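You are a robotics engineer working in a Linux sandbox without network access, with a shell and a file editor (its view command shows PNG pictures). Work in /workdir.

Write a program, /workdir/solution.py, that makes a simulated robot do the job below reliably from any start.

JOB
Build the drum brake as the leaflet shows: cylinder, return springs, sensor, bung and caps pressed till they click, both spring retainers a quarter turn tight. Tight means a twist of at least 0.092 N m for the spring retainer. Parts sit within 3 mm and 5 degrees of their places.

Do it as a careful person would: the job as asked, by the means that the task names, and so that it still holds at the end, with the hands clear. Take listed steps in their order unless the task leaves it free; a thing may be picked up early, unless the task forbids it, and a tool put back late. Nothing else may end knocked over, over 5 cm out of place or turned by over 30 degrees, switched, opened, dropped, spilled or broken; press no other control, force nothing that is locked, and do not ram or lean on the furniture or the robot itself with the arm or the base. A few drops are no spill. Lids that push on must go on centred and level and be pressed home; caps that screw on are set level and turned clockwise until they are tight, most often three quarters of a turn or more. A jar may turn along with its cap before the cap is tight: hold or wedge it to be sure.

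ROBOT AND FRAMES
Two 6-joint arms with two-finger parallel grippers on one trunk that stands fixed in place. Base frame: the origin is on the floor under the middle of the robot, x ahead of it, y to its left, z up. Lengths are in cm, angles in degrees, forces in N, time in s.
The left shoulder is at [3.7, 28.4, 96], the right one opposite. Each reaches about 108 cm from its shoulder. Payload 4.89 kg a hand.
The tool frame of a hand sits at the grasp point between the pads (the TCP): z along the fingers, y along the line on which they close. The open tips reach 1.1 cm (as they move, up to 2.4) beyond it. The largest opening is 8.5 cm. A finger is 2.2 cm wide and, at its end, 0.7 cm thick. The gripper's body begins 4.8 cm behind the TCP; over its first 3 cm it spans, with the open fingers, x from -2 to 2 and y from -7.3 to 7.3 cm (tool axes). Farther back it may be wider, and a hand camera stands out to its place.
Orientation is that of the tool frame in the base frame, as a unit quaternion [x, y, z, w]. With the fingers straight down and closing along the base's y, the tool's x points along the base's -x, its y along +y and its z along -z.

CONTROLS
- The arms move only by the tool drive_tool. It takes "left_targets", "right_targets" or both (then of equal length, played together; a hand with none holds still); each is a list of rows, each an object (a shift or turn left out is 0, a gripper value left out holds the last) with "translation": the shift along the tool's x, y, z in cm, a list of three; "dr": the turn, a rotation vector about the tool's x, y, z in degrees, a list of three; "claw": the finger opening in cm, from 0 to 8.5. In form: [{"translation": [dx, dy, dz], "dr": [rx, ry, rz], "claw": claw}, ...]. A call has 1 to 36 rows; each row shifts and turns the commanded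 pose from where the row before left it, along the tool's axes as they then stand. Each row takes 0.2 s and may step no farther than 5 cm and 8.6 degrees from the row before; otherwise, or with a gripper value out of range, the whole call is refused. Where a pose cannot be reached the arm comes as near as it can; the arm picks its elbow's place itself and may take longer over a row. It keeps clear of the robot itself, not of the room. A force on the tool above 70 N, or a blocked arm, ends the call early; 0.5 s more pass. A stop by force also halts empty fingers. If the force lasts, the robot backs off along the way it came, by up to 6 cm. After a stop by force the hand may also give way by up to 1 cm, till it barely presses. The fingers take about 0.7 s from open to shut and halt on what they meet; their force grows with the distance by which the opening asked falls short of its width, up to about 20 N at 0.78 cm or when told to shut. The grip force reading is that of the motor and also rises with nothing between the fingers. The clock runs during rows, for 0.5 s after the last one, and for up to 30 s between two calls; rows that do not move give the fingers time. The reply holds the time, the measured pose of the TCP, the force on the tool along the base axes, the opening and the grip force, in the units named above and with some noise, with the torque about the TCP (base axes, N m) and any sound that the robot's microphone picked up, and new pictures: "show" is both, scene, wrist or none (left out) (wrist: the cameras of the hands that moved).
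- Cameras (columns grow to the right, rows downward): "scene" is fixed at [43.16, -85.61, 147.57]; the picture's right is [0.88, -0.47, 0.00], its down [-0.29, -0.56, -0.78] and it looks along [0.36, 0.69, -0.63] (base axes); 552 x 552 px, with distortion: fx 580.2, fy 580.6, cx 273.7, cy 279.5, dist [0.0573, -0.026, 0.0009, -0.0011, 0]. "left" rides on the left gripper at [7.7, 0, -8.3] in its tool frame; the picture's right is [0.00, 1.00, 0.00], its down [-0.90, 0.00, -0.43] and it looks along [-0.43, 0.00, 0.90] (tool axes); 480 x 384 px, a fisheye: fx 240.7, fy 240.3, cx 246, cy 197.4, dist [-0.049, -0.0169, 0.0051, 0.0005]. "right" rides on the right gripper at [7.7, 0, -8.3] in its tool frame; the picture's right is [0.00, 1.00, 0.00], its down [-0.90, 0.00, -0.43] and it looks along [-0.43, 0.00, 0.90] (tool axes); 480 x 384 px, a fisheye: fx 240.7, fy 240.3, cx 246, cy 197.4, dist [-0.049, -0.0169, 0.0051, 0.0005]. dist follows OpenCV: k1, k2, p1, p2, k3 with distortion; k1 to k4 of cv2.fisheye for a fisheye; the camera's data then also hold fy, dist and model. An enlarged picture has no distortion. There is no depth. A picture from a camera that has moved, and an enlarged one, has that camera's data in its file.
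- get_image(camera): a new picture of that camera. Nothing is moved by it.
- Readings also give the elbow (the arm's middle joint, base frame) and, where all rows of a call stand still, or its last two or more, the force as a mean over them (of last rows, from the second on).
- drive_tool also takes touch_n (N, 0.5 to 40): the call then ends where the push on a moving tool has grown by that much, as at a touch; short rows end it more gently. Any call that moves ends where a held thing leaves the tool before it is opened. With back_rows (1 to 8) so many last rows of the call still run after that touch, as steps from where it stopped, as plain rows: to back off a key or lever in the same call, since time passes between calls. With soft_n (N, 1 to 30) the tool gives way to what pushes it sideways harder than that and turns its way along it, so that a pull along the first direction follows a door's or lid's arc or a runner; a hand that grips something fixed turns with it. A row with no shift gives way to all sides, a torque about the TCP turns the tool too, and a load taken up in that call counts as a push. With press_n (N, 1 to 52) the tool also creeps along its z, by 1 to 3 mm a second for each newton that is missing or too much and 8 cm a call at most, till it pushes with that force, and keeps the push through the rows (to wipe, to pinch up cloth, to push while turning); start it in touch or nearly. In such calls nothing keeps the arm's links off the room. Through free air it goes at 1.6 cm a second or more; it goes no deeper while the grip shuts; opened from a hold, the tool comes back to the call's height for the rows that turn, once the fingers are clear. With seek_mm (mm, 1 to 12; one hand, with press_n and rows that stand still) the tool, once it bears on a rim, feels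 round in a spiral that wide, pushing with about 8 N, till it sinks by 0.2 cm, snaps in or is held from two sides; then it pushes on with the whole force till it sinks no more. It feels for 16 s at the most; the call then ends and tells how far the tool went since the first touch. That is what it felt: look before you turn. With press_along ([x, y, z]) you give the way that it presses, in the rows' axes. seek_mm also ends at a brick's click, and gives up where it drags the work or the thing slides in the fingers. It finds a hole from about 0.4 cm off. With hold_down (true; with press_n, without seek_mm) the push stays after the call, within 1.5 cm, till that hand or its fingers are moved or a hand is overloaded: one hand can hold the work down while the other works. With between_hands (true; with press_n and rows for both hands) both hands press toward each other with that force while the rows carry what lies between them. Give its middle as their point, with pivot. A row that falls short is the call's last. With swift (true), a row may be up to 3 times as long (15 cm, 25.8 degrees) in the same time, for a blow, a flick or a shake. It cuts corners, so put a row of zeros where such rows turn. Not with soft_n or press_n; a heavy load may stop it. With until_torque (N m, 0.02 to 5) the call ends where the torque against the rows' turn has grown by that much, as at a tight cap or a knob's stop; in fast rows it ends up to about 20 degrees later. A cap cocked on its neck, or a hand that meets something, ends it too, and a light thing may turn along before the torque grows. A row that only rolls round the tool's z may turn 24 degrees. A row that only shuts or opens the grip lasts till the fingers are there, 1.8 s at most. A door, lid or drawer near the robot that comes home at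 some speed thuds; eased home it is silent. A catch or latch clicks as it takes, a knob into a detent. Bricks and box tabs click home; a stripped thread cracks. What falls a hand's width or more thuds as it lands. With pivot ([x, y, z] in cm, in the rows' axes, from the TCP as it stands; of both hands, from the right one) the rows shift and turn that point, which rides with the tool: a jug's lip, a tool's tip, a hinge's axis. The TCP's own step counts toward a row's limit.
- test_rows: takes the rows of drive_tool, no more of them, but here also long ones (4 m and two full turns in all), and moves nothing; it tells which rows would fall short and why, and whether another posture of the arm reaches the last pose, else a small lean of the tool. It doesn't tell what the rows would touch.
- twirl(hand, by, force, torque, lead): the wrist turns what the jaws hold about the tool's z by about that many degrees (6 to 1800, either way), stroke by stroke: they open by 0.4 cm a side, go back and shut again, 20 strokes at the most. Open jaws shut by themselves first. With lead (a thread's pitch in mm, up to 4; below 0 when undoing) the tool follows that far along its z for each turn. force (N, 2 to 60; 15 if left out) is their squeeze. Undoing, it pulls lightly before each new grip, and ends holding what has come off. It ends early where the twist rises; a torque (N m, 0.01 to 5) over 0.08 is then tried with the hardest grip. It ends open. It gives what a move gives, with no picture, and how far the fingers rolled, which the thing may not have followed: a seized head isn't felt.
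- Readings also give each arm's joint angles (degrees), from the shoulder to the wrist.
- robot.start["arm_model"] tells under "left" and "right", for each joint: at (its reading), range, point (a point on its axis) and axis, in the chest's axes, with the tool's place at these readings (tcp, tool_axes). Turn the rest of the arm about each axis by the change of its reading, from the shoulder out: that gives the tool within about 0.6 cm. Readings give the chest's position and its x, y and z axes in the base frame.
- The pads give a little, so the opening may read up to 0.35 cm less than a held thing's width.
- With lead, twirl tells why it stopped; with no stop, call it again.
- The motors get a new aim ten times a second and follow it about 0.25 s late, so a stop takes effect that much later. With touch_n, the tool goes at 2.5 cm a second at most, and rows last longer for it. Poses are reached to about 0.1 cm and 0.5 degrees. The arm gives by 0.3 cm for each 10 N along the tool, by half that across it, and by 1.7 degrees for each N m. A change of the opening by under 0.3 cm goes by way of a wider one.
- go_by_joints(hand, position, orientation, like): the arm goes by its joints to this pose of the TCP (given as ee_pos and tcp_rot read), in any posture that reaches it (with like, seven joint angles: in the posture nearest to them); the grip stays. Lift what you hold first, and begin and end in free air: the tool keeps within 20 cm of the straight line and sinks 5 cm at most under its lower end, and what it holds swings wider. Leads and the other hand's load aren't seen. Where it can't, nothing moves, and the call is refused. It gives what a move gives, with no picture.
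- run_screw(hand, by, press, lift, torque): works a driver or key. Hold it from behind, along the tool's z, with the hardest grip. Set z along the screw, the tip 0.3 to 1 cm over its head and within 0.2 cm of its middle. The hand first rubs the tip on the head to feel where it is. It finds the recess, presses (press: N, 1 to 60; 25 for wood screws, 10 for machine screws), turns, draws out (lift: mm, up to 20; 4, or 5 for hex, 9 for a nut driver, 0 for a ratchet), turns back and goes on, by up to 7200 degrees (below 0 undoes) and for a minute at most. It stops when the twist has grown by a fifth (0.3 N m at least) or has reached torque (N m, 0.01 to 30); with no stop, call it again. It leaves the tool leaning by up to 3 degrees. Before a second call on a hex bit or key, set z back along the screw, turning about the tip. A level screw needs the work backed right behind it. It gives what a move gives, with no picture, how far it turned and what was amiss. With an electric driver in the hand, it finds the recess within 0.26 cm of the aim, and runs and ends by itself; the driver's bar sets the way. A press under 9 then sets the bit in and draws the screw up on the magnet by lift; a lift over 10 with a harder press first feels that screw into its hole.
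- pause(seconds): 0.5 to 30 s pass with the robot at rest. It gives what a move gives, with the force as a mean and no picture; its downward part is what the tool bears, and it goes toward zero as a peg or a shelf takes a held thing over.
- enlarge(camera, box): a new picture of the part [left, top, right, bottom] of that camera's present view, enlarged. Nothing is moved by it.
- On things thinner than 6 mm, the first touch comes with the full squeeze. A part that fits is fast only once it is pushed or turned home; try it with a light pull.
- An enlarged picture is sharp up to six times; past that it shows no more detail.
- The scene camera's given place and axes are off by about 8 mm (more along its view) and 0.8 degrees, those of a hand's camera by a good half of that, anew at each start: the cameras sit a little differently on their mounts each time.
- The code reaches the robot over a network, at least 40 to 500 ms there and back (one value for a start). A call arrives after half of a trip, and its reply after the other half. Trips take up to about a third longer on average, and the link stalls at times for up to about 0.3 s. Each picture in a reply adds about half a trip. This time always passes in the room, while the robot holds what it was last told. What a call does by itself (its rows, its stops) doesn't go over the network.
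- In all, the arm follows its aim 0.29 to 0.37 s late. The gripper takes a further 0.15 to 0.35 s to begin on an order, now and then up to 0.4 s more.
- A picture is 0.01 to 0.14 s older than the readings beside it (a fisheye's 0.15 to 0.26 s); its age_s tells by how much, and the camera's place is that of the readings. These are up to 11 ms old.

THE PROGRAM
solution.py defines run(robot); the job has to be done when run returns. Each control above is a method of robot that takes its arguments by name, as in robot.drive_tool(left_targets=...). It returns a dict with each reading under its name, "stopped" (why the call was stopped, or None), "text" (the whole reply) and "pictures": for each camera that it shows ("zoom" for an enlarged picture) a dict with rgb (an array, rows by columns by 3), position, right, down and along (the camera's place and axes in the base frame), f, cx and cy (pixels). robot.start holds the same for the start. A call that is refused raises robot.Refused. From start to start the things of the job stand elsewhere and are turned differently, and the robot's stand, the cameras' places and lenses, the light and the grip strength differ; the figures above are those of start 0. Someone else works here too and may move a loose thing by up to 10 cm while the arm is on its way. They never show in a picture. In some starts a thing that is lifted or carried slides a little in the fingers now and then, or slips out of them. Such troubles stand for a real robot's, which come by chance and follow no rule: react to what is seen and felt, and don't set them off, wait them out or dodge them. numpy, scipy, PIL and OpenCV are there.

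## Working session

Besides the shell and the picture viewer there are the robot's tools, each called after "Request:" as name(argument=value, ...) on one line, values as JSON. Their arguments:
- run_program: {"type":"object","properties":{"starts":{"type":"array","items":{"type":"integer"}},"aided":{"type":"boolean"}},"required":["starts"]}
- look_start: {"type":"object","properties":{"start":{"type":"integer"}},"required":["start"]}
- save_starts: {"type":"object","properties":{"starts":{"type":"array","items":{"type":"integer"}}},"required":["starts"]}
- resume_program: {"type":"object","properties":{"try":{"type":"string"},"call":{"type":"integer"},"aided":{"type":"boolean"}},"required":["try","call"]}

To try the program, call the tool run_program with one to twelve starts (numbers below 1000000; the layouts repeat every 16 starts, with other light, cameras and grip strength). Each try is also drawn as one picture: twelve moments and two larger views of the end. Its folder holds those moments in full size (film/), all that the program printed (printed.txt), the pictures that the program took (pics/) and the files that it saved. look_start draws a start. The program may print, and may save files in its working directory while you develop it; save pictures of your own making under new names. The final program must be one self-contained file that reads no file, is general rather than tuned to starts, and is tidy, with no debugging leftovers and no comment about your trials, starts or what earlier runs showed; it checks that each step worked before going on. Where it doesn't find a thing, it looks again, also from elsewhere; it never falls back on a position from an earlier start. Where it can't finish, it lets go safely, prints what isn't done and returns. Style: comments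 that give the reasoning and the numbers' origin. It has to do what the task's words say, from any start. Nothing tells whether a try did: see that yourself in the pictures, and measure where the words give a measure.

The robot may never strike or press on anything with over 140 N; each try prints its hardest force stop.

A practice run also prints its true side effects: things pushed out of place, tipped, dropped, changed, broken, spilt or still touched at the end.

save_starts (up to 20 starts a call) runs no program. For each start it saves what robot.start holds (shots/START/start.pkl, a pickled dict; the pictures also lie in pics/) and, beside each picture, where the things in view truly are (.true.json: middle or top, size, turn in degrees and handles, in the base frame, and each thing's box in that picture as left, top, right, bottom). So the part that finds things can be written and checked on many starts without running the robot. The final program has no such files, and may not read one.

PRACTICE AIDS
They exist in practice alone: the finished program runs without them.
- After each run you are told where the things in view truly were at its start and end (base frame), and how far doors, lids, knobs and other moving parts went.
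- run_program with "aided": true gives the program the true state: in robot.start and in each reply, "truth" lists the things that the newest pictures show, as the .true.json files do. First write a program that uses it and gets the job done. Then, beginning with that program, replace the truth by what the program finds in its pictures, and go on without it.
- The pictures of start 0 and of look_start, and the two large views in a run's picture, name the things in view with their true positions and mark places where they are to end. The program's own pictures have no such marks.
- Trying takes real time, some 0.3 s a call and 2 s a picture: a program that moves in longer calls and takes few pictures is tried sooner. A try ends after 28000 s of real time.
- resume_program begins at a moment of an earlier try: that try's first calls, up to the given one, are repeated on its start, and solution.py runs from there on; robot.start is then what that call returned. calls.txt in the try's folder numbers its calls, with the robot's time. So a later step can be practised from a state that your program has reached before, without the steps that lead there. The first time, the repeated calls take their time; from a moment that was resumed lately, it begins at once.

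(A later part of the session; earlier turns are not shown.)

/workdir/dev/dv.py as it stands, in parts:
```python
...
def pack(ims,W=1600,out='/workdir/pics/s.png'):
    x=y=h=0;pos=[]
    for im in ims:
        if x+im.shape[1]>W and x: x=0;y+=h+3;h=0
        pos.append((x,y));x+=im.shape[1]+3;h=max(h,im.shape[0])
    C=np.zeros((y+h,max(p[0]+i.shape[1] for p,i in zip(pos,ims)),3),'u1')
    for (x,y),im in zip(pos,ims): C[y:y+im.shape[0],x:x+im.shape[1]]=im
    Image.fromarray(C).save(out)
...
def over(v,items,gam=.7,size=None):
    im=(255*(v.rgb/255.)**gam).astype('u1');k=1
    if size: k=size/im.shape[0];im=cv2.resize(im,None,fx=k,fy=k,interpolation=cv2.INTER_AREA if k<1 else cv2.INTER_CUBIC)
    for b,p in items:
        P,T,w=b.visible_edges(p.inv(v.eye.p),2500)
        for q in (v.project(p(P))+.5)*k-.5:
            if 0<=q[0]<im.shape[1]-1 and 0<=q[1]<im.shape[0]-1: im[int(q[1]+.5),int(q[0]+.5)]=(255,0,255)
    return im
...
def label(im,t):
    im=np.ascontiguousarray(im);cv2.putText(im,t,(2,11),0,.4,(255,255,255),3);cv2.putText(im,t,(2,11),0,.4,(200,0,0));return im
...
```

```bash
cd /workdir; cat src/k_work.py
```

```text
# ---------------------------------------------------------------------------- handling

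ATTEMPTS = 8
TIGHT = 0.12  # N m: the 0.092 that are asked for, and twice the noise of a mean of three readings


def approach(tool):
    """The steepest way along which the pads can slide past the part's sides."""
    return unit(tool.R[2, 1] * tool.R[:, 1] - Z)


def in_hand(arm, views):
    """The best fit of the held part. The pads square it up and centre it, but it may slide and turn on them."""
    body, pose, (across, closing, ahead) = arm.part.body, arm.part.pose, arm.pose.R.T
    slid = [pose.shifted(x * across + z * ahead) for x, z in ((0, 0.5), (0, 1), (0, -0.5), (0.6, 0), (-0.6, 0), (1.2, 0), (-1.2, 0))]
    swung = [pose.turned(turn(closing, degrees), arm.pose(2 * Z)) for degrees in (6, -6, 15, -15, 30, -30, 55, -55)]
    fit, *others = (Fit(body, guess, views, belief=(guess, arm.pose.R, (0.6, 0.1, 0.6, 20, 20, 5)), most=300)
                    for guess in [pose, *slid, *swung])
    return max([fit, *others], key=lambda one: one.score * min(0.5 + one.seen, 1) + 0.04 * (one is fit))


def shown(arm, degrees):
    """How much of the held part is to be seen from opposite the hand's camera, or so many degrees to one side of that."""
    body, eye = arm.part.body, turn(Z, degrees) @ (-15, 0, -8)
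    points = arm.hold(thinned(body.skin, 1000))
    points = points[~arm.hand.body.hides(points, eye, 9)]
    return len(np.unique(((points @ frame(Z, eye))[:, :2] * 4).round(), axis=0))


def seen_from_wrist(arm, view):
    """Where the hand's own camera shows the held part's outline, in cm across its line of sight."""
    body, pose = arm.part.body, arm.part.pose
    sight = frame(arm.pose.R[:, 1], arm.part.middle - view.eye.p)
    fit = Fit(body, pose, [view], (0.25, 0.1), belief=(pose, sight, (0.5, 0.01, 0.01, 0.1, 2, 0.1)))
    return (fit.pose(thinned(body.skin, 50)) - arm.pose.p) @ sight[:, 0], fit.score


def insert(arm, goal, way):
    """Push the held part this way, and feel for the hole if it bears on a rim; whether it went home."""
    kind = arm.part.kind

    def short():
        return (goal.p - arm.pose.p) @ way

    def note(what):  # DEBUG
        log('  ', what, arm.pose.p - goal.p, arm.force, 'CLICK' * arm.clicked)  # DEBUG

    def home():  # a catch or a thread begins up to 3 mm above the seat
        return arm.clicked or short() < (0.45 if kind is RETAINER else 0.25)

    def push(force):
        for _ in range(4):
            before = short()
            arm.press(way, force, rows=5)
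            note(f'p{force}')  # DEBUG
            if home() or before - short() < 0.3:
                return

    arm.clicked = False
    arm.move(goal, pace=0.2, touch_n=4)
    note('down')  # DEBUG
    push(6)
    if kind.clicks and not arm.clicked:
        push(12)  # from about 15 N on, parts slide in the fingers
    if not home():
        arm.press(way, 10, seek_mm=3)
        note('seek')  # DEBUG
    return home()


def tighten(arm, seat):
    """Turn a retainer to its stop. It draws itself down by 2.7 mm on the way; the last steps are small,
    because the pads ride over its flutes at about 0.17 N m."""
    arm.move(arm.pose.turned(turn(-Z, 72), seat.p), press_n=4, press_along=(-Z @ arm.pose.R).tolist(), rest=1)
    near, twists = arm.pose, []
    for degrees in range(2, 100, 2):
        arm.move(near.turned(turn(-Z, degrees), seat.p))
        twists.append(arm.torque[2] + np.cross((arm.pose.p - seat.p) / 100, arm.force)[2])
        if sum(twists[-3:]) / 3 > TIGHT - 0.015 * (degrees > 40):
            log('  twist', np.array(twists))  # DEBUG
            return
    log('  twist', np.array(twists))  # DEBUG
    raise Trouble('it did not get tight')


class Fitter:
    """Brings the parts to their seats, one at a time."""

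    def __init__(self, arms):
        self.arms, self.eyes = arms, Eyes(arms)
        self.bench = self.eyes.bench
        self.last = None  # the part in work, where it was last known to be
        self.tried = []   # the grasps that were tried on it

    def opening_at(self, tool, width, part):
        """How wide the jaws best open to get to this grasp and away from it; None if they cannot."""
        way = approach(tool)
        for slack, margin in ((2.0, 0.7), (1.3, 0.5), (0.9, 0.3), (3.5, 0.3), (5, 0.3), (SLACK, 0)):
            hand = hand_at(round(min(width + slack, WIDE_OPEN), 1))
            points = np.vstack([tool.shifted(-back * way)(hand.fingers) for back in (0, 0.4, 0.8, 1.5, 2.5)])
            if (self.bench.relief.gap(points, margin) > 0.04
                    and part.body.distance(part.pose.inv(points)).min() > 0.05 + margin / 3):
                return min(width + slack, WIDE_OPEN)
        return None

    def way_out(self, part, tool, width):
        """The shortest level shift that draws a part from under the plate without meeting anything."""
        bench = self.bench
        points = part.pose(thinned(part.body.skin, 500)) + 0.25 * Z
        low = points[points[:, 2] < bench.brake.p[2] - 0.6]
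        fingers = tool(thinned(hand_at(round(width, 1)).fingers, 100)) + 0.25 * Z
        options = []
        for way in bearing(np.arange(0, 360, 15)):
            cost = 0
            for length in np.arange(0, 28, 0.5):
                if (norm((low + length * way - bench.brake.p)[:, :2]) > PLATE_RADIUS + 0.7).all():
                    options.append((cost + length, length * way))
                    break
                moved = np.vstack([points, fingers]) + (length + 0.5) * way
                cost += sum(5 * (body.distance(at.inv(moved), 0.1).min() < 0.05) for body, at in 4 * bench.fixed + bench.things())
        return min(options, key=lambda option: option[0])[1]

    def pick(self, part, plan):
        """Take the part up; the arm that holds it."""
        bench, kind = self.bench, part.kind
        self.last = part
        bench.update(remove=part)
        arm, tool, width, gripped = first(
            (choice for choice in plan.pick_ups(part.pose)
             if all(np.greater(choice[1].gap(old), (0.6, 20)).any() for old in self.tried) and self.opening_at(*choice[1:3], part)),
            'no hand can get at it')
        self.tried.append(tool)
        way = approach(tool)
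        arm.travel(tool.shifted(-4 * way), bench.skyline, claw=self.opening_at(tool, width, part), rest=2)
        fit = Fit(part.body, part.pose, [arm.look(outline(part.body, part.pose, 0.6))], screens=bench.fixed + bench.things(),
                  belief=(part.pose, np.eye(3), (0.2, 0.2, 0.01, 0.3, 0.3, 3)))
        log('  pre', arm.name, tool.z, arm.opening, gripped.gap(part.pose)[1], fit.score, fit.seen, *kind.offset(fit.pose, part.pose))  # DEBUG
        if fit.seen > 0.2 and (fit.score < 0.35 or not kind.alike(fit.pose, part.pose, 0.25, 5)):
            raise Trouble('it is not where it was seen')
        for goal in (tool.shifted(-1.2 * way), tool):
            if arm.move(goal, pace=0.5, touch_n=5)['stopped'] and arm.pose.gap(tool)[0] > 0.25:
                raise Trouble('the fingers met something on their way down')
        part.pose = gripped
        arm.take(part, width)
        if kind.alike(part.pose, plan.seat, kind.depth + 0.3, 15):  # it did not go home and has to come out again
            lifted = out = arm.pose.shifted((kind.depth + 0.3) * plan.seat.z)
        else:
            lifted = arm.pose.shifted(0.25 * Z)
            out = lifted.shifted(self.way_out(part, tool, width))
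        if arm.move(lifted, out, out.shifted(-2.5 * way), pace=0.5, touch_n=12)['stopped']:
            raise Trouble('it did not come free')
        return arm

    def inspect(self, arm):
        """Measure how the part lies in the fingers: the hand's own camera looks between them from one side,
        the other hand's from the other. Gives what the own camera saw, to tell later whether the part has slid."""
        skyline, other, part = self.bench.skyline, arm.other, arm.part
        other.park(skyline)
        aslant = arm.side * min(5 * part.body.radius, 40)
        if shown(arm, aslant) < 0.4 * shown(arm, 70 * arm.side):
            aslant = 70 * arm.side
        station = Pose(self.bench.brake((-5 * arm.side, -7, 13)), turn(Z, -aslant) @ frame(arm.side * X, -Z))
        arm.travel(station.shifted(max(2 - arm.headroom(station, skyline), 0) * Z), skyline)
        post = other.aimed(part.middle, max(18, 2.9 * part.body.radius), sight_line(90 * arm.side, 32), 90 - 90 * arm.side, 0)
        post = post.shifted(max(1.5 - other.headroom(post, skyline), 0) * Z)
        while other.room(post) < 4:
            post = post.advanced(-1)
        other.travel(post, skyline, claw=WIDE_OPEN, rest=2)
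        views = [one.look(outline(part.body, part.pose, 1.0)) for one in (arm, other)]
        fit = in_hand(arm, views)
        log('  insp', fit.score, fit.weakest, fit.seen, (arm.pose.inv @ fit.pose)(part.body.centre) - arm.hold(part.body.centre), rotvec(arm.pose.R.T @ fit.pose.R @ arm.hold.R.T), 'w', arm.opening)  # DEBUG
        if fit.score > 0.35:
            part.pose, arm.hold = fit.pose, arm.pose.inv @ fit.pose
        seen = seen_from_wrist(arm, views[0])
        other.park(skyline)
        if fit.score <= 0.35:
            raise Trouble('it could not be made out in the fingers')
        return seen

    def hand_over(self, giver, meeting, grasp, width):
        taker, part, skyline = giver.other, giver.part, self.bench.skyline
        giver.travel(meeting, skyline)
        tool = part.pose @ grasp
        taker.travel(tool.advanced(-AWAY), skyline, claw=min(width + 1.6, WIDE_OPEN))
        try:
            for goal in (tool.advanced(-2.5), tool):
                if taker.move(goal, pace=0.5, touch_n=6)['stopped']:
                    raise Trouble('the hands met while passing it over')
            taker.take(part, width)
            giver, taker = taker, giver
        finally:  # the hand that is left without the part draws back
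            taker.let_go(max(width, float(taker.opening)) + 1.6 * bool(taker.part))
            taker.move(taker.pose.advanced(-AWAY), pace=2)
        return giver

    def set_down(self, arm, tool):
        part = arm.part
        arm.travel(tool.shifted(2 * Z), self.bench.skyline)
        arm.move(tool.shifted(-0.05 * Z), pace=0.2, touch_n=3)
        self.release(arm)
        return self.eyes.find(part.kind, part)

    def release(self, arm):
        arm.let_go(self.opening_at(arm.pose, arm.width, arm.part) or max(arm.width, float(arm.opening)) + SLACK)
        arm.move(arm.pose.shifted(-4 * approach(arm.pose)), pace=0.8)

    @contextlib.contextmanager
    def steadying(self, arm):
        """This hand holds the cylinder down meanwhile: a push of 7 N at the bore would tip it out of its catch."""
        lean = frame(arm.side * X, (0.2, -0.65 * arm.side, -1))
        tool = Pose(self.bench.brake(CYLINDER.seats[0]((CYLINDER.body.high + 0.6) * Z)), lean).advanced(-tip_reach(0))
        arm.travel(tool.advanced(-AWAY).shifted(0.6 * Z), self.bench.skyline, claw=0)
        try:
            if arm.move(tool.shifted(0.6 * Z), pace=0.5, touch_n=5)['stopped']:
                raise Trouble('the hand that was to steady the cylinder met something')
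            arm.move(tool, pace=0.15, touch_n=3)
            arm.press(-Z, 8)
            arm.press(-Z, 25, rows=5, hold_down=True)
            log('  steady', arm.pose.p - tool.p, arm.force)  # DEBUG
            yield
        finally:
            arm.move(arm.pose.shifted(1.5 * Z), tool.advanced(-AWAY).shifted(1.5 * Z), pace=1)

    def bring(self, arm, goal, seat, seen):
        """Whether the part went into its seat and was let go there; if not, it is still held."""
        part = arm.part
        start = goal.shifted((part.kind.depth + 0.35) * seat.z)
        arm.travel(start.shifted(3 * Z), self.bench.skyline, rest=1)
        now = seen_from_wrist(arm, arm.look(outline(part.body, part.pose, 1.0)))
        log('  slid', abs(now[0] - seen[0]).max(), seen[1], now[1])  # DEBUG
        if abs(now[0] - seen[0]).max() > 0.08 + 0.01 * part.body.radius or now[1] < 0.6 * seen[1]:
            return False
        if not arm.move(start, pace=0.5, touch_n=5)['stopped']:
            with self.steadying(arm.other) if part.kind is PISTON else contextlib.nullcontext():
                arm.settle(start, free=seat.z)
                if insert(arm, goal, -seat.z):
                    if part.kind is RETAINER:
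                        tighten(arm, seat)
                    self.release(arm)
                    return True
                arm.move(start, pace=0.5)
        arm.move(start.shifted(3 * Z), pace=0.5)
        return False

    def press_home(self, plan, most):
        """Press on top of a part, harder than the grip on its sides allows; whether that made it click."""
        arm, tool = first(plan.pushes(), 'there is no room to press on it')
        arm.travel(tool.shifted(2 * Z), self.bench.skyline, claw=0)
        arm.clicked = False
        arm.move(tool, pace=0.2, touch_n=4)
        for force in range(8, most + 1, 8):
            if not arm.clicked:
                arm.press(-Z, force, rows=5)
                log('   top', plan.kind.name, force, arm.pose.p - tool.p, arm.clicked)  # DEBUG
        arm.move(tool.shifted(3 * Z), pace=1)
        return arm.clicked

    def mend(self):
        """A pop tells that some catch has let go: press on the clicked parts, the nearest first, until one clicks again."""
        bench = self.bench
        for arm in 3 * self.arms:
            if arm.pops:
                where = arm.pops.pop()
                for part in sorted(bench.parts, key=lambda one: one.body.distance(one.pose.inv(where[None]))[0]):
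                    if part.seated and part.kind.clicks and self.press_home(Plan(part.kind, part.pose, self.arms, bench), 16):
                        break

    def check(self, kind, seat):
        """Look at the seat from two sides. The pawl tips by some 5 degrees until its cap holds it down."""
        views = self.eyes.views_of(Part(kind, seat, 0), 1.0)
        part = self.bench.judged(kind, seat, views, reaches=(0.5, 0.25, 0.12, 0.08))
        log('  check', part.score, (part.middle - seat(kind.body.centre)) @ seat.R, rotvec(seat.R.T @ kind.like(part.pose, seat).R))  # DEBUG
        if part.score < 0.3 or not kind.alike(part.pose, seat, 0.28, 8):
            raise Trouble('it does not sit right')
        part.seated = True
        self.bench.update(add=part)

    def attempt(self, plan):
        kind, seat = plan.kind, plan.seat
        known = [] if self.last else self.bench.loose(kind)
        arm = self.pick(min(known, key=lambda part: norm(part.middle - seat.p), default=None)
                        or self.eyes.find(kind, self.last), plan)
        for _ in range(6):
            seen = self.inspect(arm)
            step, where = plan.next_step(arm, arm.width)
            log('  step', step)  # DEBUG
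            if step == 'hand over':
                arm = self.hand_over(arm, *where)
            elif step == 'set down':
                arm = self.pick(self.set_down(arm, where), plan)
            elif self.bring(arm, where, seat, seen):
                if kind.clicks and not arm.clicked and not self.press_home(plan, 40):
                    raise Trouble('it did not click')
                return self.check(kind, seat)
        raise Trouble('it would not go in')

    def free_hands(self):
        """After a trouble: what rests on something is let go there, what hangs in the air is laid on the bench."""
        bench = self.bench
        for arm in sorted(self.arms, key=lambda one: not one.part):
            part = arm.part
            if part and arm.opening < 0.15:
                arm.let_go(0)
            elif part:
                if bench.relief.gap(part.pose(part.body.skin), 0) > 0.8:
                    tools = stacked([Pose(p, DOWN) for p in bench.brake(lattice(range(-56, 57, 2), range(-12, 13, 2), [BENCH + 2.6]))])
                    crowd = sum(bench.relief.height(tools.p, margin) > bench.level + 0.1 for margin in (2, 4, 7))
                    tool = tools[(crowd + arm.strain(tools, bench.skyline) + norm(tools.p - arm.pose.p) / 100).argmin()]
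                    arm.travel(tool.shifted((3 + 2 * part.body.radius) * Z), bench.skyline)
                    arm.move(tool, pace=0.4, touch_n=4)
                self.release(arm)
                continue
            if arm.headroom(arm.pose, bench.skyline) < 0:
                arm.move(arm.pose.shifted(-3 * approach(arm.pose)), pace=0.8)

    def fit(self, kind, seat):
        plan = Plan(kind, seat, self.arms, self.bench)
        self.last, self.tried = None, []
        for _ in range(ATTEMPTS):
            try:
                return self.attempt(plan)
            except Trouble as trouble:
                print(f'{kind.name}: {trouble}')
            try:
                self.free_hands()
            except Trouble:  # it may slip out on the way
                self.free_hands()
        raise Trouble(f'the {kind.name} could not be fitted')


def run(robot):
    arms = [Arm(robot, 'left'), Arm(robot, 'right')]
    arms[0].other, arms[1].other = arms[1], arms[0]
    to_do = [(kind, seat) for kind in KINDS for seat in kind.seats]
    try:
        fitter = Fitter(arms)
        fitter.eyes.take_stock()
        while to_do:
            kind, seat = to_do[0]
            fitter.fit(kind, fitter.bench.brake @ seat)
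            to_do.pop(0)
            fitter.mend()
        print('The brake is built.')
    except (Trouble, robot.Refused) as trouble:
        print(f'Stopped: {trouble}. Not fitted: {", ".join(kind.name for kind, _ in to_do)}.')
    for arm in arms:
        if not arm.part:
            arm.park(Relief.level(WORK_HEIGHT + 15))
```

```bash
cd /workdir; cat dev/hook.py dev/t_build.py dev/dv.py; cat dev/t_x.py; ls runs | tail -30; du -sh runs; df -h /workdir | tail -1
```

```text
import glob,os,pickle,time,builtins,sys,traceback,json
for _f in sorted(glob.glob('/workdir/src/*.py')): exec(compile(open(_f).read(),_f,'exec'))
cv2.setNumThreads(1)
np.set_printoptions(precision=2,suppress=True,linewidth=190,legacy='1.25')
def print(*a):
    with open('log.txt','a') as f: builtins.print(*[round(float(x),2) if isinstance(x,(float,np.floating)) else x for x in a],file=f)
import re as _re
START=int(_re.search(r'start(\d+)',os.getcwd())[1])
LIMIT=globals().get('LIMIT',3200);TAG=['v'];_N=[0];_look=Arm.look
def _l(self,points):
    v=_look(self,points);v.name=f'{_N[0]:03d}_{TAG[0]}_{sys._getframe(1).f_code.co_name}_{self.name}';_N[0]+=1
    pickle.dump(dict(rgb=v.rgb,f=v.f[0],cx=v.c[0],cy=v.c[1],cast=v.cast,eye=(v.eye.p,v.eye.R),tool=(self.pose.p,self.pose.R),hands=[(float(a.opening),a.pose.p,a.pose.R) for a in (self,self.other)]),open(v.name+'.pkl','wb'))
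    return v
Arm.look=_l
class Counted:
    def __init__(s,r): s.r=r;s.n=0;s.start=r.start;s.Refused=r.Refused;s.last=r.start
    def __getattr__(s,k):
        def f(**a):
            out=getattr(s.r,k)(**a);s.n+=1
            if 'time_s' in out: s.last=out
            if out.get('truth'): s.truth=out['truth']
            h=out.get('heard','');st=out.get('stopped')
            if h or st and 'as was asked' not in st: print('  ##',s.n,out.get('time_s'),h,str(st)[:110],out.get('left_gripper_width'),out.get('right_gripper_width'))
            if out.get('time_s',0)>LIMIT: raise Stop
            return out
        return f
def P2(p): return (p.p,p.R)
def plain(p): return (KINDS.index(p.kind),p.pose.p,p.pose.R,p.score,p.seated)
def unplain(t):
    p=Part(KINDS[t[0]],Pose(t[1],t[2]),t[3]);p.seated=t[4];return p
def state(eyes): return dict(mounts=[P2(a.mount) for a in eyes.arms],casts=[a.cast for a in eyes.arms],brake=P2(eyes.bench.brake),leaflet=P2(eyes.bench.leaflet),parts=[plain(p) for p in eyes.bench.parts])
TN={'brake piston':'piston','silver brake shoe':'silver shoe','blue brake shoe':'blue shoe','adjuster strut':'strut','yellow hold-down spring':'hold-down spring','handbrake lever':'lever','adjuster pawl':'pawl','white pivot cap':'pivot cap'}
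def truth(s): return json.load(open(glob.glob(f'/workdir/shots/{s%16}/pics/*scene*.true.json')[0]))['things']
log=print
_run=run
class Stop(BaseException): pass
def run(robot):
  global ROBOT
  try:
    ROBOT=robot=Counted(robot)
    if RESUME: robot.n=RESUME[1]
    _run(robot)
  except Stop: pass
  except Exception: print(traceback.format_exc())
  import resource;print('== END',robot.n,robot.last['time_s'],'cpu',time.process_time(),'MB',resource.getrusage(0).ru_maxrss//1000)
if RESUME:
    def finit(F,A):
        st=pickle.load(open(f'/workdir/runs/{RESUME[0]}/state{RESUME[1]}.pkl','rb'))
        F.arms=A;F.eyes=e=Eyes.__new__(Eyes);e.arms=A
        for a,m,c in zip(A,st['mounts'],st['casts']): a.mount=Pose(*m);a.cast=c
        F.bench=e.bench=Bench(Pose(*st['brake']),Pose(*st['leaflet']));e.bench.parts=[unplain(t) for t in st['parts']];e.bench.update();e.swept=[],[]
    Fitter.__init__=finit;Eyes.take_stock=lambda s:None
_fit=Fitter.fit
def fit(F,kind,seat):
    if any(p.seated and p.kind is kind and norm(p.middle-seat(kind.body.centre))<1 for p in F.bench.parts): return
    TAG[0]=kind.name.replace(' ','')[:7]
    pickle.dump(state(F.eyes),open(f'state{ROBOT.n}.pkl','wb'));print('==',kind.name,ROBOT.n,ROBOT.last.get('time_s'),'pic',_N[0])
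    if kind.name==STOP: raise Stop
    _fit(F,kind,seat)
Fitter.fit=fit
_att=Fitter.attempt
def att(F,plan):
    try: return _att(F,plan)
    except Trouble as t: print('!! TROUBLE',ROBOT.n,ROBOT.last['time_s'],'pic',_N[0],[f.name for f in traceback.extract_tb(t.__traceback__)[2:]],[a.pose.p for a in F.arms],'truly',truly(plan.kind));raise
Fitter.attempt=att
_follow=Eyes.follow
def follow(self,lead):
    p=_follow(self,lead);print('  follow',_N[0]-2,lead.kind.name[:8],lead.score,'->',p.kind.name[:8],p.score,p.middle,p.pose.z[2]);return p
Eyes.follow=follow
_sw=Eyes.sweep
def sw(self,*a): print('  sweep',_N[0]);return _sw(self,*a)
Eyes.sweep=sw
_init=Arm.__init__
def init(self,robot,name):
    if RESUME:
        last=robot.start;robot.start=pickle.load(open(f'/workdir/dev/start{START}.pkl','rb'));_init(self,robot,name);robot.start=last
        if 'time_s' not in robot.last: robot.pause(seconds=.5)
        self.read(robot.last)
    else:
        pickle.dump(dict(robot.start),open(f'/workdir/dev/start{START}.pkl','wb'));_init(self,robot,name)
Arm.__init__=init

def truly(kind):
    if not ROBOT.start.get('truth'): return ''
    t=ROBOT.get_image(camera='scene').get('truth');t=t['things'] if isinstance(t,dict) else t
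    return [x['centre'] for x in t if TN.get(x['name'],x['name'])==kind.name]
_r0=_run
def _run(robot):
    _r0(robot)
    if robot.start.get('truth'):
        t=robot.get_image(camera='scene').get('truth');t=t['things'] if isinstance(t,dict) else t
        print('   tilts',[(x['name'][-8:],x['tilt']) for x in t if x['tilt'] not in(0,90)])
import glob,pickle,json,sys,os,time
for _f in sorted(glob.glob('/workdir/src/*.py')): exec(compile(open(_f).read(),_f,'exec'))
from PIL import Image
from sheet import sheet
np.set_printoptions(precision=3,suppress=True,linewidth=170,legacy='1.25')
CAL=pickle.load(open('/workdir/dev/cal.pkl','rb'))
if 'View' not in globals():
  class View:
    def __init__(s,pic,eye): s.rgb=pic['rgb'];s.eye=eye;s.f=np.array([pic['f'],pic.get('fy',pic['f'])]);s.c=np.array([pic['cx'],pic['cy']])
    def project(s,P):
        c=s.eye.inv(P);return c[...,:2]/c[...,2:]*s.f+s.c
def lv(f,s=0):
    p=pickle.load(open(f if f[0]=='/' else '/workdir/runs/'+f+'.pkl','rb'));m,Q=CAL[s][p['hand']]
    T=Pose(p['tcp'],Rotation.from_quat(p['quat']).as_matrix())
    v=View(p,T@Pose(m,Q.as_matrix()));v.tool=T;v.width=p.get('width',8.5);return v
def grid(v,o,ex,ey,xr,yr,s,step=1,gam=.7):
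    """ex to the right, ey up"""
    xs=np.arange(xr[0],xr[1],1/s);ys=np.arange(yr[1],yr[0],-1/s);u,w=np.meshgrid(xs,ys)
    m=v.project(np.array(o)+u[...,None]*np.array(ex)+w[...,None]*np.array(ey)).astype('f4')
    im=cv2.remap(v.rgb,m,None,cv2.INTER_CUBIC);im=(255*(im/255.)**gam).astype('u1');ov=im.copy()
    for a in np.arange(np.ceil(xr[0]/step)*step,xr[1],step): x=int(round((a-xr[0])*s));cv2.line(ov,(x,0),(x,9999),(0,255,255));cv2.putText(im,f'{a:g}',(x+1,10),0,.35,(255,0,0))
    for a in np.arange(np.ceil(yr[0]/step)*step,yr[1],step): y=int(round((yr[1]-a)*s));cv2.line(ov,(0,y),(9999,y),(0,255,255));cv2.putText(im,f'{a:g}',(0,y-1),0,.35,(255,0,0))
    return cv2.addWeighted(im,.75,ov,.25,0)
def pack(ims,W=1600,out='/workdir/pics/s.png'):
    x=y=h=0;pos=[]
    for im in ims:
        if x+im.shape[1]>W and x: x=0;y+=h+3;h=0
        pos.append((x,y));x+=im.shape[1]+3;h=max(h,im.shape[0])
    C=np.zeros((y+h,max(p[0]+i.shape[1] for p,i in zip(pos,ims)),3),'u1')
    for (x,y),im in zip(pos,ims): C[y:y+im.shape[0],x:x+im.shape[1]]=im
    Image.fromarray(C).save(out)
def sdir(s): return glob.glob(f'/workdir/runs/00[89]_start{s}')[0]
def mosaic0(s,res=8):
    hub=CAL[s]['hub'];xs=np.arange(38,-28,-1/res);ys=np.arange(62,-64,-1/res)
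    G=np.stack(np.meshgrid(xs+hub[0],ys+hub[1],[75.],indexing='ij'),-1)[:,:,0];best=np.full(G.shape[:2],1e9);out=np.zeros(G.shape,'u1')
    for f in sorted(glob.glob(sdir(s)+'/tile*.pkl')):
        v=lv(f,s);m=v.project(G).astype('f4');c=norm((G-v.eye.p)[...,:2])+.001*np.abs(m-240).max(-1);c[np.abs(m-239.5).max(-1)>238]=1e9
        k=c<best;out[k]=cv2.remap(v.rgb,m,None,cv2.INTER_LINEAR)[k];best[k]=c[k]
    return out
def over(v,items,gam=.7,size=None):
    im=(255*(v.rgb/255.)**gam).astype('u1');k=1
    if size: k=size/im.shape[0];im=cv2.resize(im,None,fx=k,fy=k,interpolation=cv2.INTER_AREA if k<1 else cv2.INTER_CUBIC)
    for b,p in items:
        P,T,w=b.visible_edges(p.inv(v.eye.p),2500)
        for q in (v.project(p(P))+.5)*k-.5:
            if 0<=q[0]<im.shape[1]-1 and 0<=q[1]<im.shape[0]-1: im[int(q[1]+.5),int(q[0]+.5)]=(255,0,255)
    return im
import re
def dimfit(text,cases,rounds=4,reach=.12,step=.1,most=500,fixed=False,prior=.15):
    """text: expression with name=value list first; cases: [(pose,[views])]"""
    head,expr=text.split(';',1);names=[t.split('=')[0].strip() for t in head.split(',')];x=np.array([float(t.split('=')[1]) for t in head.split(',')]);x0=x.copy()
    def solids(x): return eval(expr,{**globals(),**dict(zip(names,x))})
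    def pts(x): return np.vstack([s.pose(np.vstack(list(s.edges(step)))[:,0]) for s in solids(x)])
    from scipy.spatial import cKDTree
    poses=[c[0] for c in cases]
    for it in range(rounds):
        B=Body(solids(x),step);P0=pts(x);tree=cKDTree(P0);D=[]
        for i in range(len(x)):
            for e in(1e-4,-1e-4):
                P1=pts(x+e*np.eye(len(x))[i])
                if len(P1)==len(P0): D.append((P1-P0)/e);break
            else: D.append(P0*0);print('no derivative',names[i])
        D=np.array(D);n=len(x);N=np.zeros((n+6*len(cases),)*2);b=np.zeros(len(N));sc=[]
        r=reach*(1 if it<rounds/2 else .6)
        for k,(c,views) in enumerate(cases):
            if not fixed: f=Fit(B,poses[k],views,(.3,.12) if it==0 else (.08,),most=most);poses[k]=f.pose;sc.append(f.score)
            for v in views:
                p=Probes(B,poses[k],v,r,(),most)
                if not len(p.place): continue
                off,w,met=p.match(poses[k],r/3);idx=tree.query(p.place)[1]
                J=np.zeros((len(off),len(N)));J[:,:n]=np.einsum('kij,ij->ik',D[:,idx],p.across@poses[k].R)
                if not fixed: J[:,n+6*k:n+6*k+6]=np.c_[p.across,np.cross(p.start-poses[k](B.centre),p.across)]
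                N+=J.T@(J*w[:,None]);b+=J.T@(off*w)
        N+=np.eye(len(N))*.05;N[:n,:n]+=np.eye(n)*prior;b[:n]+=prior*(x0-x)
        d=np.linalg.solve(N,b);x=x+d[:n]
        for k in range(len(cases)):
            s=d[n+6*k:n+6*k+6];poses[k]=poses[k].turned(from_rotvec(np.degrees(s[3:])),poses[k](B.centre)).shifted(s[:3])
    print(', '.join(f'{a}={v:.3f}' for a,v in zip(names,x)),np.round(sc,2),[p.p for p in poses[:2]])
    return Body(solids(x),step),poses
def truth(s):
    return json.load(open(glob.glob(f'/workdir/shots/{s%16}/pics/*scene*.true.json')[0]))['things']
def lw(f):
    p=pickle.load(open(f,'rb'));v=View(p,Pose(*p['eye']));v.tool=Pose(*p['tool']);v.screens=[(hand_at(round(w,1)).body,Pose(a,b)) for w,a,b in p['hands']];v.name=os.path.basename(f)[:-4];return v
def lws(pat): return [lw(f) for f in sorted(glob.glob('/workdir/runs/'+pat+'.pkl'))]
def tops(s):
    m,B=pickle.load(open('/workdir/dev/cal2.pkl','rb'))[s];vs=lws(f'01[12]_start{s}/*top*')
    for v in vs: v.eye=v.tool@Pose(*m[v.name.endswith('right')])
    return vs,Pose(*B)
TN={'wheel cylinder':'wheel cylinder','brake piston':'piston','silver brake shoe':'silver shoe','blue brake shoe':'blue shoe','adjuster strut':'strut','yellow hold-down spring':'hold-down spring','handbrake lever':'lever','adjuster pawl':'pawl','white pivot cap':'pivot cap'}
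def crop(v,items,c,r,size=200,gam=.7):
    uv=v.project(c);h=r/v.pixel_size(c);k=size/(2*h)
    w=View(dict(f=v.f[0]*k,cx=(v.c[0]-uv[0])*k+size/2,cy=(v.c[1]-uv[1])*k+size/2),v.eye)
    w.rgb=cv2.warpAffine(v.rgb,np.array([[k,0,size/2-uv[0]*k],[0,k,size/2-uv[1]*k]]),(size,size),flags=cv2.INTER_CUBIC)
    return over(w,items,gam)
def label(im,t):
    im=np.ascontiguousarray(im);cv2.putText(im,t,(2,11),0,.4,(255,255,255),3);cv2.putText(im,t,(2,11),0,.4,(200,0,0));return im
def scene(s):
    vs,B=tops(s)
    for h in(vs[:6],vs[6:]):
        c=np.median(np.vstack([chroma(v.rgb[::9,::9]).reshape(-1,2) for v in h]),0)
        for v in h: v.cast=c
    mids=[B([-y*sd,x,BENCH+1.3]) for sd in(1,-1) for x,y in ((-9,13),(19,13),(19,32),(19,51),(-9,51),(-9,32))]
    d=pickle.load(open(f'/workdir/dev/det{s}.pkl','rb'));b=Bench(B,Pose(*d[-1]));b.parts=[Part(KINDS[k],Pose(p,R),sc) for k,p,R,sc in d[:-1]]
    return vs,mids,b
def sub(f,a,b):
    f=glob.glob(f'/workdir/src/{f}*')[0];s=open(f).read();assert s.count(a)==1,(f,a,s.count(a));open(f,'w').write(s.replace(a,b))
class FakeRobot:
    start=pickle.load(open('/workdir/shots/0/start.pkl','rb'))
def arms():
    A=[Arm(FakeRobot,'left'),Arm(FakeRobot,'right')];A[0].other,A[1].other=A[1],A[0];return A
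def lw(f):
    p=pickle.load(open(f,'rb'));v=View(p,Pose(*p['eye']));v.cast=p.get('cast');v.tool=Pose(*p['tool']);v.screens=[(hand_at(round(w,1)).body,Pose(a,b)) for w,a,b in p['hands']];v.name=os.path.basename(f)[:-4];return v
def unplain(t):
    p=Part(KINDS[t[0]],Pose(t[1],t[2]),t[3]);p.seated=t[4];return p
def world(d,name='state0'):
    st=pickle.load(open(f'/workdir/runs/{d}/{name}.pkl','rb'));b=Bench(Pose(*st['brake']),Pose(*st['leaflet']));b.parts=[unplain(t) for t in st['parts']];b.update();return b,st
def sweep(d,st,b):
    vs=(lws(d+'/*sweep*') or lws(d+'/*overview*'))[:12]
    for v in vs: v.cast=st['casts'][v.name.endswith('right')]
    return vs,[b.brake([-y*sd,x,BENCH+1.3]) for sd in(1,-1) for x,y in ((-9,13),(19,13),(19,32),(19,51),(-9,51),(-9,32))]
def rss():
def run(robot):
  global ROBOT
  try:
    ROBOT=robot=Counted(robot);robot.n=RESUME[1]
    A=[Arm(robot,'left'),Arm(robot,'right')];A[0].other,A[1].other=A[1],A[0]
    F=Fitter(A);b=F.bench;L,R=A
    def tr():
        t=robot.get_image(camera='scene').get('truth');t=t['things'] if isinstance(t,dict) else t
        return [(x['centre'][2],x['tilt'],x['foot_top_z'],x['yaw']) for x in t if 'pawl' in x['name'] or 'cap' in x['name'] and x['centre'][2]>80]
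    for a in A: a.park(b.skyline)
    a=R
    g=(b.brake@Pose((-4.0,1.5,WEB+.4),frame(-Y,(-.35,0,-1)))).advanced(-tip_reach(.8));g=g.shifted(b.brake.R@(0.3,0,.35))
    def note(w): print(w,a.pose.p-g.p,a.opening,a.force,L.force,tr())
    lo=g.shifted(b.brake.R@(0,-.1,-.4))
    def grip():
        a.travel(lo.shifted(4*Z),b.skyline,claw=2.6);a.move(lo.shifted(b.brake.R@(0,-.9,0)),pace=.2,touch_n=4);note('down')
    Rr=frame(-Y,(-.7,0,-1));T=b.brake@Pose(np.array((-2.85,1.3,WEB-.2))-Rr@(-1.1*np.sign(Rr[0,0]),0,tip_reach(0)),Rr)
    def lift(away=4):
        a.move(T,pace=.3,touch_n=4);a.move(T.shifted(.6*Y),pace=.1,touch_n=2);note('touch')
        a.move(T.shifted(.6*Y+.7*Z),pace=.05,touch_n=2);note('up')
        a.move(T.shifted(.6*Y+.9*Z),pace=.05,touch_n=2);note('up')
        a.move(a.pose.shifted(-.8*Y),T.shifted(away*Z-.2*Y),pace=.2);note('away')
    g=T
    a.travel(T.shifted(4*Z),b.skyline,claw=0);lift();lift()
    a.park(b.skyline)
    U=Pose(b.brake(CAP.seats[0](1.2*Z)),frame(X,(0,-.25,-1))).advanced(-tip_reach(0)).shifted(-.7*Y)
    L.travel(U.shifted(3*Z),b.skyline,claw=0);L.move(U,pace=.2,touch_n=3);L.press(-Z,6,hold_down=True);note('held')
    Arm.hindered=lambda *a:False
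    a.travel(T.shifted(3*Z-6*Y),b.skyline);a.move(T.shifted(3*Z),pace=.5,touch_n=5);lift(3);a.move(T.shifted(3*Z-6*Y));note('x')
    L.move(U.shifted(3*Z),pace=.2);note('free');robot.pause(seconds=30);note('later')
  except Exception: print(traceback.format_exc())
014_start29
014_start30
014_start31
015_start0
016_start0
017_start0
018_start0
019_start0
020_start0
021_start0
022_start33
022_start34
022_start35
022_start36
022_start37
022_start38
022_start39
022_start40
023_start38
024_start39
024_start41
024_start42
024_start43
024_start44
024_start45
024_start46
024_start47
025_start46
026_start46
027_start46
5.3G	runs
/dev/vda        252G  6.7G   75G   9% /
```

```bash
cd /workdir; ls runs/024_start46 | grep -v '^[0-9][0-9][0-9]_' ; ls runs/024_start46/*.pkl | tail -50 | head -32; ls runs/024_start46/film; ./sm 024 160 | head -120
```

```text
calls.txt
film
film.png
log.txt
pics
printed.txt
solution.py
state136.pkl
state160.pkl
state194.pkl
state247.pkl
state271.pkl
state295.pkl
state319.pkl
state349.pkl
state373.pkl
state398.pkl
state420.pkl
state444.pkl
state467.pkl
state503.pkl
state537.pkl
state559.pkl
state600.pkl
state623.pkl
runs/024_start46/149_springr_bring_right.pkl
runs/024_start46/150_springr_views_of_right.pkl
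runs/024_start46/151_springr_views_of_right.pkl
runs/024_start46/152_pawl_pick_right.pkl
runs/024_start46/153_pawl_inspect_right.pkl
runs/024_start46/154_pawl_inspect_left.pkl
runs/024_start46/155_pawl_bring_right.pkl
runs/024_start46/156_pawl_views_of_right.pkl
runs/024_start46/157_pawl_views_of_right.pkl
runs/024_start46/158_lever_pick_right.pkl
runs/024_start46/159_lever_inspect_right.pkl
runs/024_start46/160_lever_inspect_left.pkl
runs/024_start46/161_lever_views_of_right.pkl
runs/024_start46/162_lever_views_of_right.pkl
runs/024_start46/163_lever_pick_right.pkl
runs/024_start46/164_lever_inspect_right.pkl
runs/024_start46/165_lever_inspect_left.pkl
runs/024_start46/166_lever_bring_right.pkl
runs/024_start46/167_lever_views_of_right.pkl
runs/024_start46/168_lever_views_of_right.pkl
runs/024_start46/169_pivotca_pick_right.pkl
runs/024_start46/170_pivotca_inspect_right.pkl
runs/024_start46/171_pivotca_inspect_left.pkl
runs/024_start46/172_pivotca_bring_right.pkl
runs/024_start46/173_pivotca_views_of_right.pkl
runs/024_start46/174_pivotca_views_of_right.pkl
runs/024_start46/175_pivotca_pick_right.pkl
runs/024_start46/176_pivotca_inspect_right.pkl
runs/024_start46/177_pivotca_inspect_left.pkl
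runs/024_start46/178_pivotca_bring_right.pkl
runs/024_start46/179_pivotca_views_of_right.pkl
runs/024_start46/180_pivotca_views_of_right.pkl
00_0s.png
01_56s.png
02_96s.png
03_174s.png
04_271s.png
05_447s.png
06_620s.png
07_901s.png
08_1056s.png
09_1308s.png
10_1534s.png
11_1706s.png
--- runs/024_start39
== wheel cylinder 153 430.7 pic 71
 ## 195 557.5 snap 3 (left hand): it sank and bears again, or is held from two sides
== piston 201 569.1 pic 82
 ## 229 640.8 pop None 4.59 0.02
== hold-down spring 491 1353.9 pic 142
 ## 514 1419.4 3 (right hand): it sank and bears again, or is held from two sides
== hold-down spring 520 1428.8 pic 148
 ## 540 1486.4 3 (right hand): it sank and bears again, or is held from two sides
== pivot cap 693 1825.6 pic 184
The brake is built.
== END 718 1887.3 cpu 128.44 MB 274
--- runs/024_start41
== piston 204 537.3 pic 79
 ## 211 553.3 7 (left hand): the held thing left the tool
!! TROUBLE 211 553.3 pic 80 ['inspect', 'travel', 'move', 'drive'] [([85.26, 38.73, 83.19]), ([ 57.94, -42. , 103.64])] truly [[88.7, 43.8, 75.3], [89.3, -3.5, 
piston: it slipped out of the fingers
== pivot cap 681 1694.8 pic 191
!! TROUBLE 686 1705.2 pic 192 ['pick', 'take'] [([ 58.16, 41.97, 103.85]), ([ 92.53, -38.19, 77.65])] truly [[87.1, -39.0, 75.5], [85.3, 2.4, 81.1]]
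pivot cap: the jaws shut to 0.0 cm instead of 1.5
The brake is built.
== END 727 1792.4 cpu 133.66 MB 276
--- runs/024_start42
== piston 164 475.7 pic 69
!! TROUBLE 166 480.5 pic 70 ['pick'] [([64.3 , 15.25, 80.79]), ([90.01, 3.11, 89.02])] truly [[63.3, 22.1, 75.3], [75.7, 52.0, 75.2]]
piston: it is not where it was seen
 ## 207 592.0 pop None 4.65 0.03
== strut 366 1018.2 pic 117
 ## 373 1037.1 21 (left hand): the held thing left the tool
!! TROUBLE 373 1037.1 pic 118 ['inspect', 'travel', 'move', 'drive'] [([81.35, 22.66, 88.87]), ([ 57.82, -42.03, 104.04])] truly [[84.6, 25.0, 74.9]]
strut: it slipped out of the fingers
== red return spring 415 1151.7 pic 128
!! TROUBLE 415 1151.7 pic 128 ['pick', 'first'] [([ 57.98, 41.94, 103.99]), ([84.15, 1.17, 92.74])] truly [[102.5, 27.5, 74.5]]
red return spring: no hand can get at it
!! TROUBLE 420 1164.4 pic 130 ['pick', 'first'] [([100.92, 28.82, 86.22]), ([84.15, 1.18, 92.74])] truly [[102.5, 27.5, 74.5]]
red return spring: no hand can get at it
!! TROUBLE 425 1174.9 pic 132 ['pick', 'first'] [([99.56, 26.63, 86.19]), ([84.15, 1.19, 92.73])] truly [[102.5, 27.5, 74.5]]
red return spring: no hand can get at it
!! TROUBLE 430 1185.3 pic 134 ['pick', 'first'] [([100.72, 28.77, 86.33]), ([84.15, 1.18, 92.73])] truly [[102.5, 27.5, 74.5]]
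red return spring: no hand can get at it
== hold-down spring 524 1442.4 pic 156
 ## 531 1463.2 15 (left hand): the held thing left the tool
!! TROUBLE 531 1463.2 pic 157 ['inspect', 'travel', 'move', 'drive'] [([66.94, -1.47, 86.45]), ([ 57.78, -42. , 103.98])] truly [[79.7, 13.2, 80.4], [59.0, -12.
hold-down spring: it slipped out of the fingers
== pawl 665 1781.9 pic 186
 ## 672 1796.8 8 (right hand): the held thing left the tool
!! TROUBLE 672 1796.8 pic 187 ['inspect', 'travel', 'move', 'drive'] [([ 57.86, 42.06, 103.99]), ([ 89.65, -15.55, 83.66])] truly [[91.6, -21.1, 74.6]]
pawl: it slipped out of the fingers
== pivot cap 781 2112.2 pic 215
The brake is built.
== END 806 2179.9 cpu 140.67 MB 275
--- runs/024_start43
== piston 192 492.8 pic 75
time_s: 506.0
left_ee_pos: [57.72, 41.88, 104.13]
left_tcp_rot: [-0.002, 1.0, 0.001, -0.002]
left_wrist_force: [-0.3, -0.1, 0.3]
left_torque: [0.02, 0.01, 0.0]
left_gripper_width: 4.54
left_gripper_force: 0.1
left_joint angles: [-14.8, 2.9, 0.0, 102.0, 104.7, 90.1, -14.7]
left_elbow: [8.33, 42.06, 138.33]
right_ee_pos: [58.53, 21.4, 83.43]
right_tcp_rot: [0.789, 0.583, -0.074, 0.179]
right_wrist_force: [0.5, 0.1, 0.2]
right_torque: [-0.04, -0.01, 0.0]
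right_gripper_width: 4.59
right_gripper_force: 0.3
right_joint angles: [46.4, 65.1, 0.0, 33.6, 86.2, 108.7, 155.6]
right_elbow: [32.03, -13.56, 113.85]
right hand out of reach, approached as far as the arm can: row 30 (row 30: the arm would meet the other arm; short by 1.8 cm and 4.0 degrees)
right joints allow a turn about the tool's z of: [20.0, -330.0]
chest position: [-0.02, 0.01, 95.99]
chest axes: [[1.0, 0.0001, 0.0], [-0.0001, 1.0, 0.0001], [0.0, -0.0001, 1.0]] [58.6 23.09 81.28] [[ 0.38 0.92 0.09]
 [ 0.87 -0.32 -0.38]
 [-0.32 0.23 -0.92]] [[-1. -0. -0.]
 [-0. 1. 0.]
 [ 0. 0. -1.]]
!! TROUBLE 194 506.0 pic 75 ['pick', 'travel'] [([ 57.72, 41.88, 104.13]), ([58.53, 21.4 , 83.43])] truly [[89.3, -8.5, 79.1], [59.4, 21.1, 75.2]]
piston: the right arm did not arrive: it fell short
!! TROUBLE 201 520.6 pic 78 ['pick'] [([ 57.73, 41.88, 104.13]), ([57.85, 22.43, 81.29])] truly [[89.3, -8.5, 79.1], [51.8, 13.3, 17.3]]
piston: it is not where it was seen
 ## 203 522.5 thud, thud None 4.54 4.63
 sweep 82
 sweep 98
 sweep 112
!! TROUBLE 309 730.2 pic 128 ['pick', 'first'] [([ 58.09, 41.85, 103.81]), ([ 89.69, -18.84, 85.41])] truly [[89.3, -8.5, 79.1], [112.0, -7.9, 1.9]]
piston: no hand can get at it
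 sweep 132
 sweep 146
 sweep 158
!! TROUBLE 408 921.3 pic 174 ['pick', 'first'] [([ 57.71, 41.88, 103.94]), ([ 93.54, -12.63, 85.87])] truly [[89.3, -8.5, 79.1], [112.0, -7.9, 1.9]]
piston: no hand can get at it
 sweep 178
 sweep 190
 sweep 202
!! TROUBLE 499 1095.0 pic 216 ['find'] [([ 58.13, 42.21, 104.12]), ([ 91.75, -12.78, 85.85])] truly [[89.3, -8.5, 79.1], [112.0, -7.9, 1.9]]
piston: it was not found
 sweep 220
 sweep 238
 sweep 254
!! TROUBLE 610 1323.1 pic 268 ['find'] [([ 57.82, 42.08, 104.2 ]), ([ 86.54, -10.1 , 91.69])] truly [[89.3, -8.5, 79.1], [112.0, -7.9, 1.9]]
piston: it was not found
 sweep 272
 sweep 288
 sweep 306
!! TROUBLE 717 1538.7 pic 318 ['find'] [([ 58.01, 42.05, 104.1 ]), ([ 74.29, -56.56, 106.16])] truly [[89.3, -8.5, 79.1], [112.0, -7.9, 1.9]]
piston: it was not found
 sweep 322
 sweep 336
 sweep 352
!! TROUBLE 816 1732.8 pic 364 ['find'] [([ 57.87, 42.03, 103.99]), ([ 74.02, -56.57, 106.2 ])] truly [[89.3, -8.5, 79.1], [112.0, -7.9, 1.9]]
piston: it was not found
Stopped: the piston could not be fitted. Not fitted: piston, bung, sensor, blue shoe, silver shoe, strut, red return spring, green return spring, hold-down spri
== END 819 1739.4 cpu 206.66 MB 271
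--- runs/024_start44
== wheel cylinder 140 387.1 pic 65
time_s: 410.8
left_ee_pos: [62.56, 40.62, 101.47]
left_tcp_rot: [0.069, 0.997, -0.017, 0.011]
```

```bash
cd /workdir; ./dv <<'E'
ims=[]
for s in (46,47,39):
    for v in lws(f'024_start{s}/*pawl_views_of*')[-2:]+lws(f'024_start{s}/*pivotca_views_of*')[:2]:
        ims.append(label(over(v,[],size=390),f'{s} '+v.name))
pack(ims)
E
```

```text
(no output)
```

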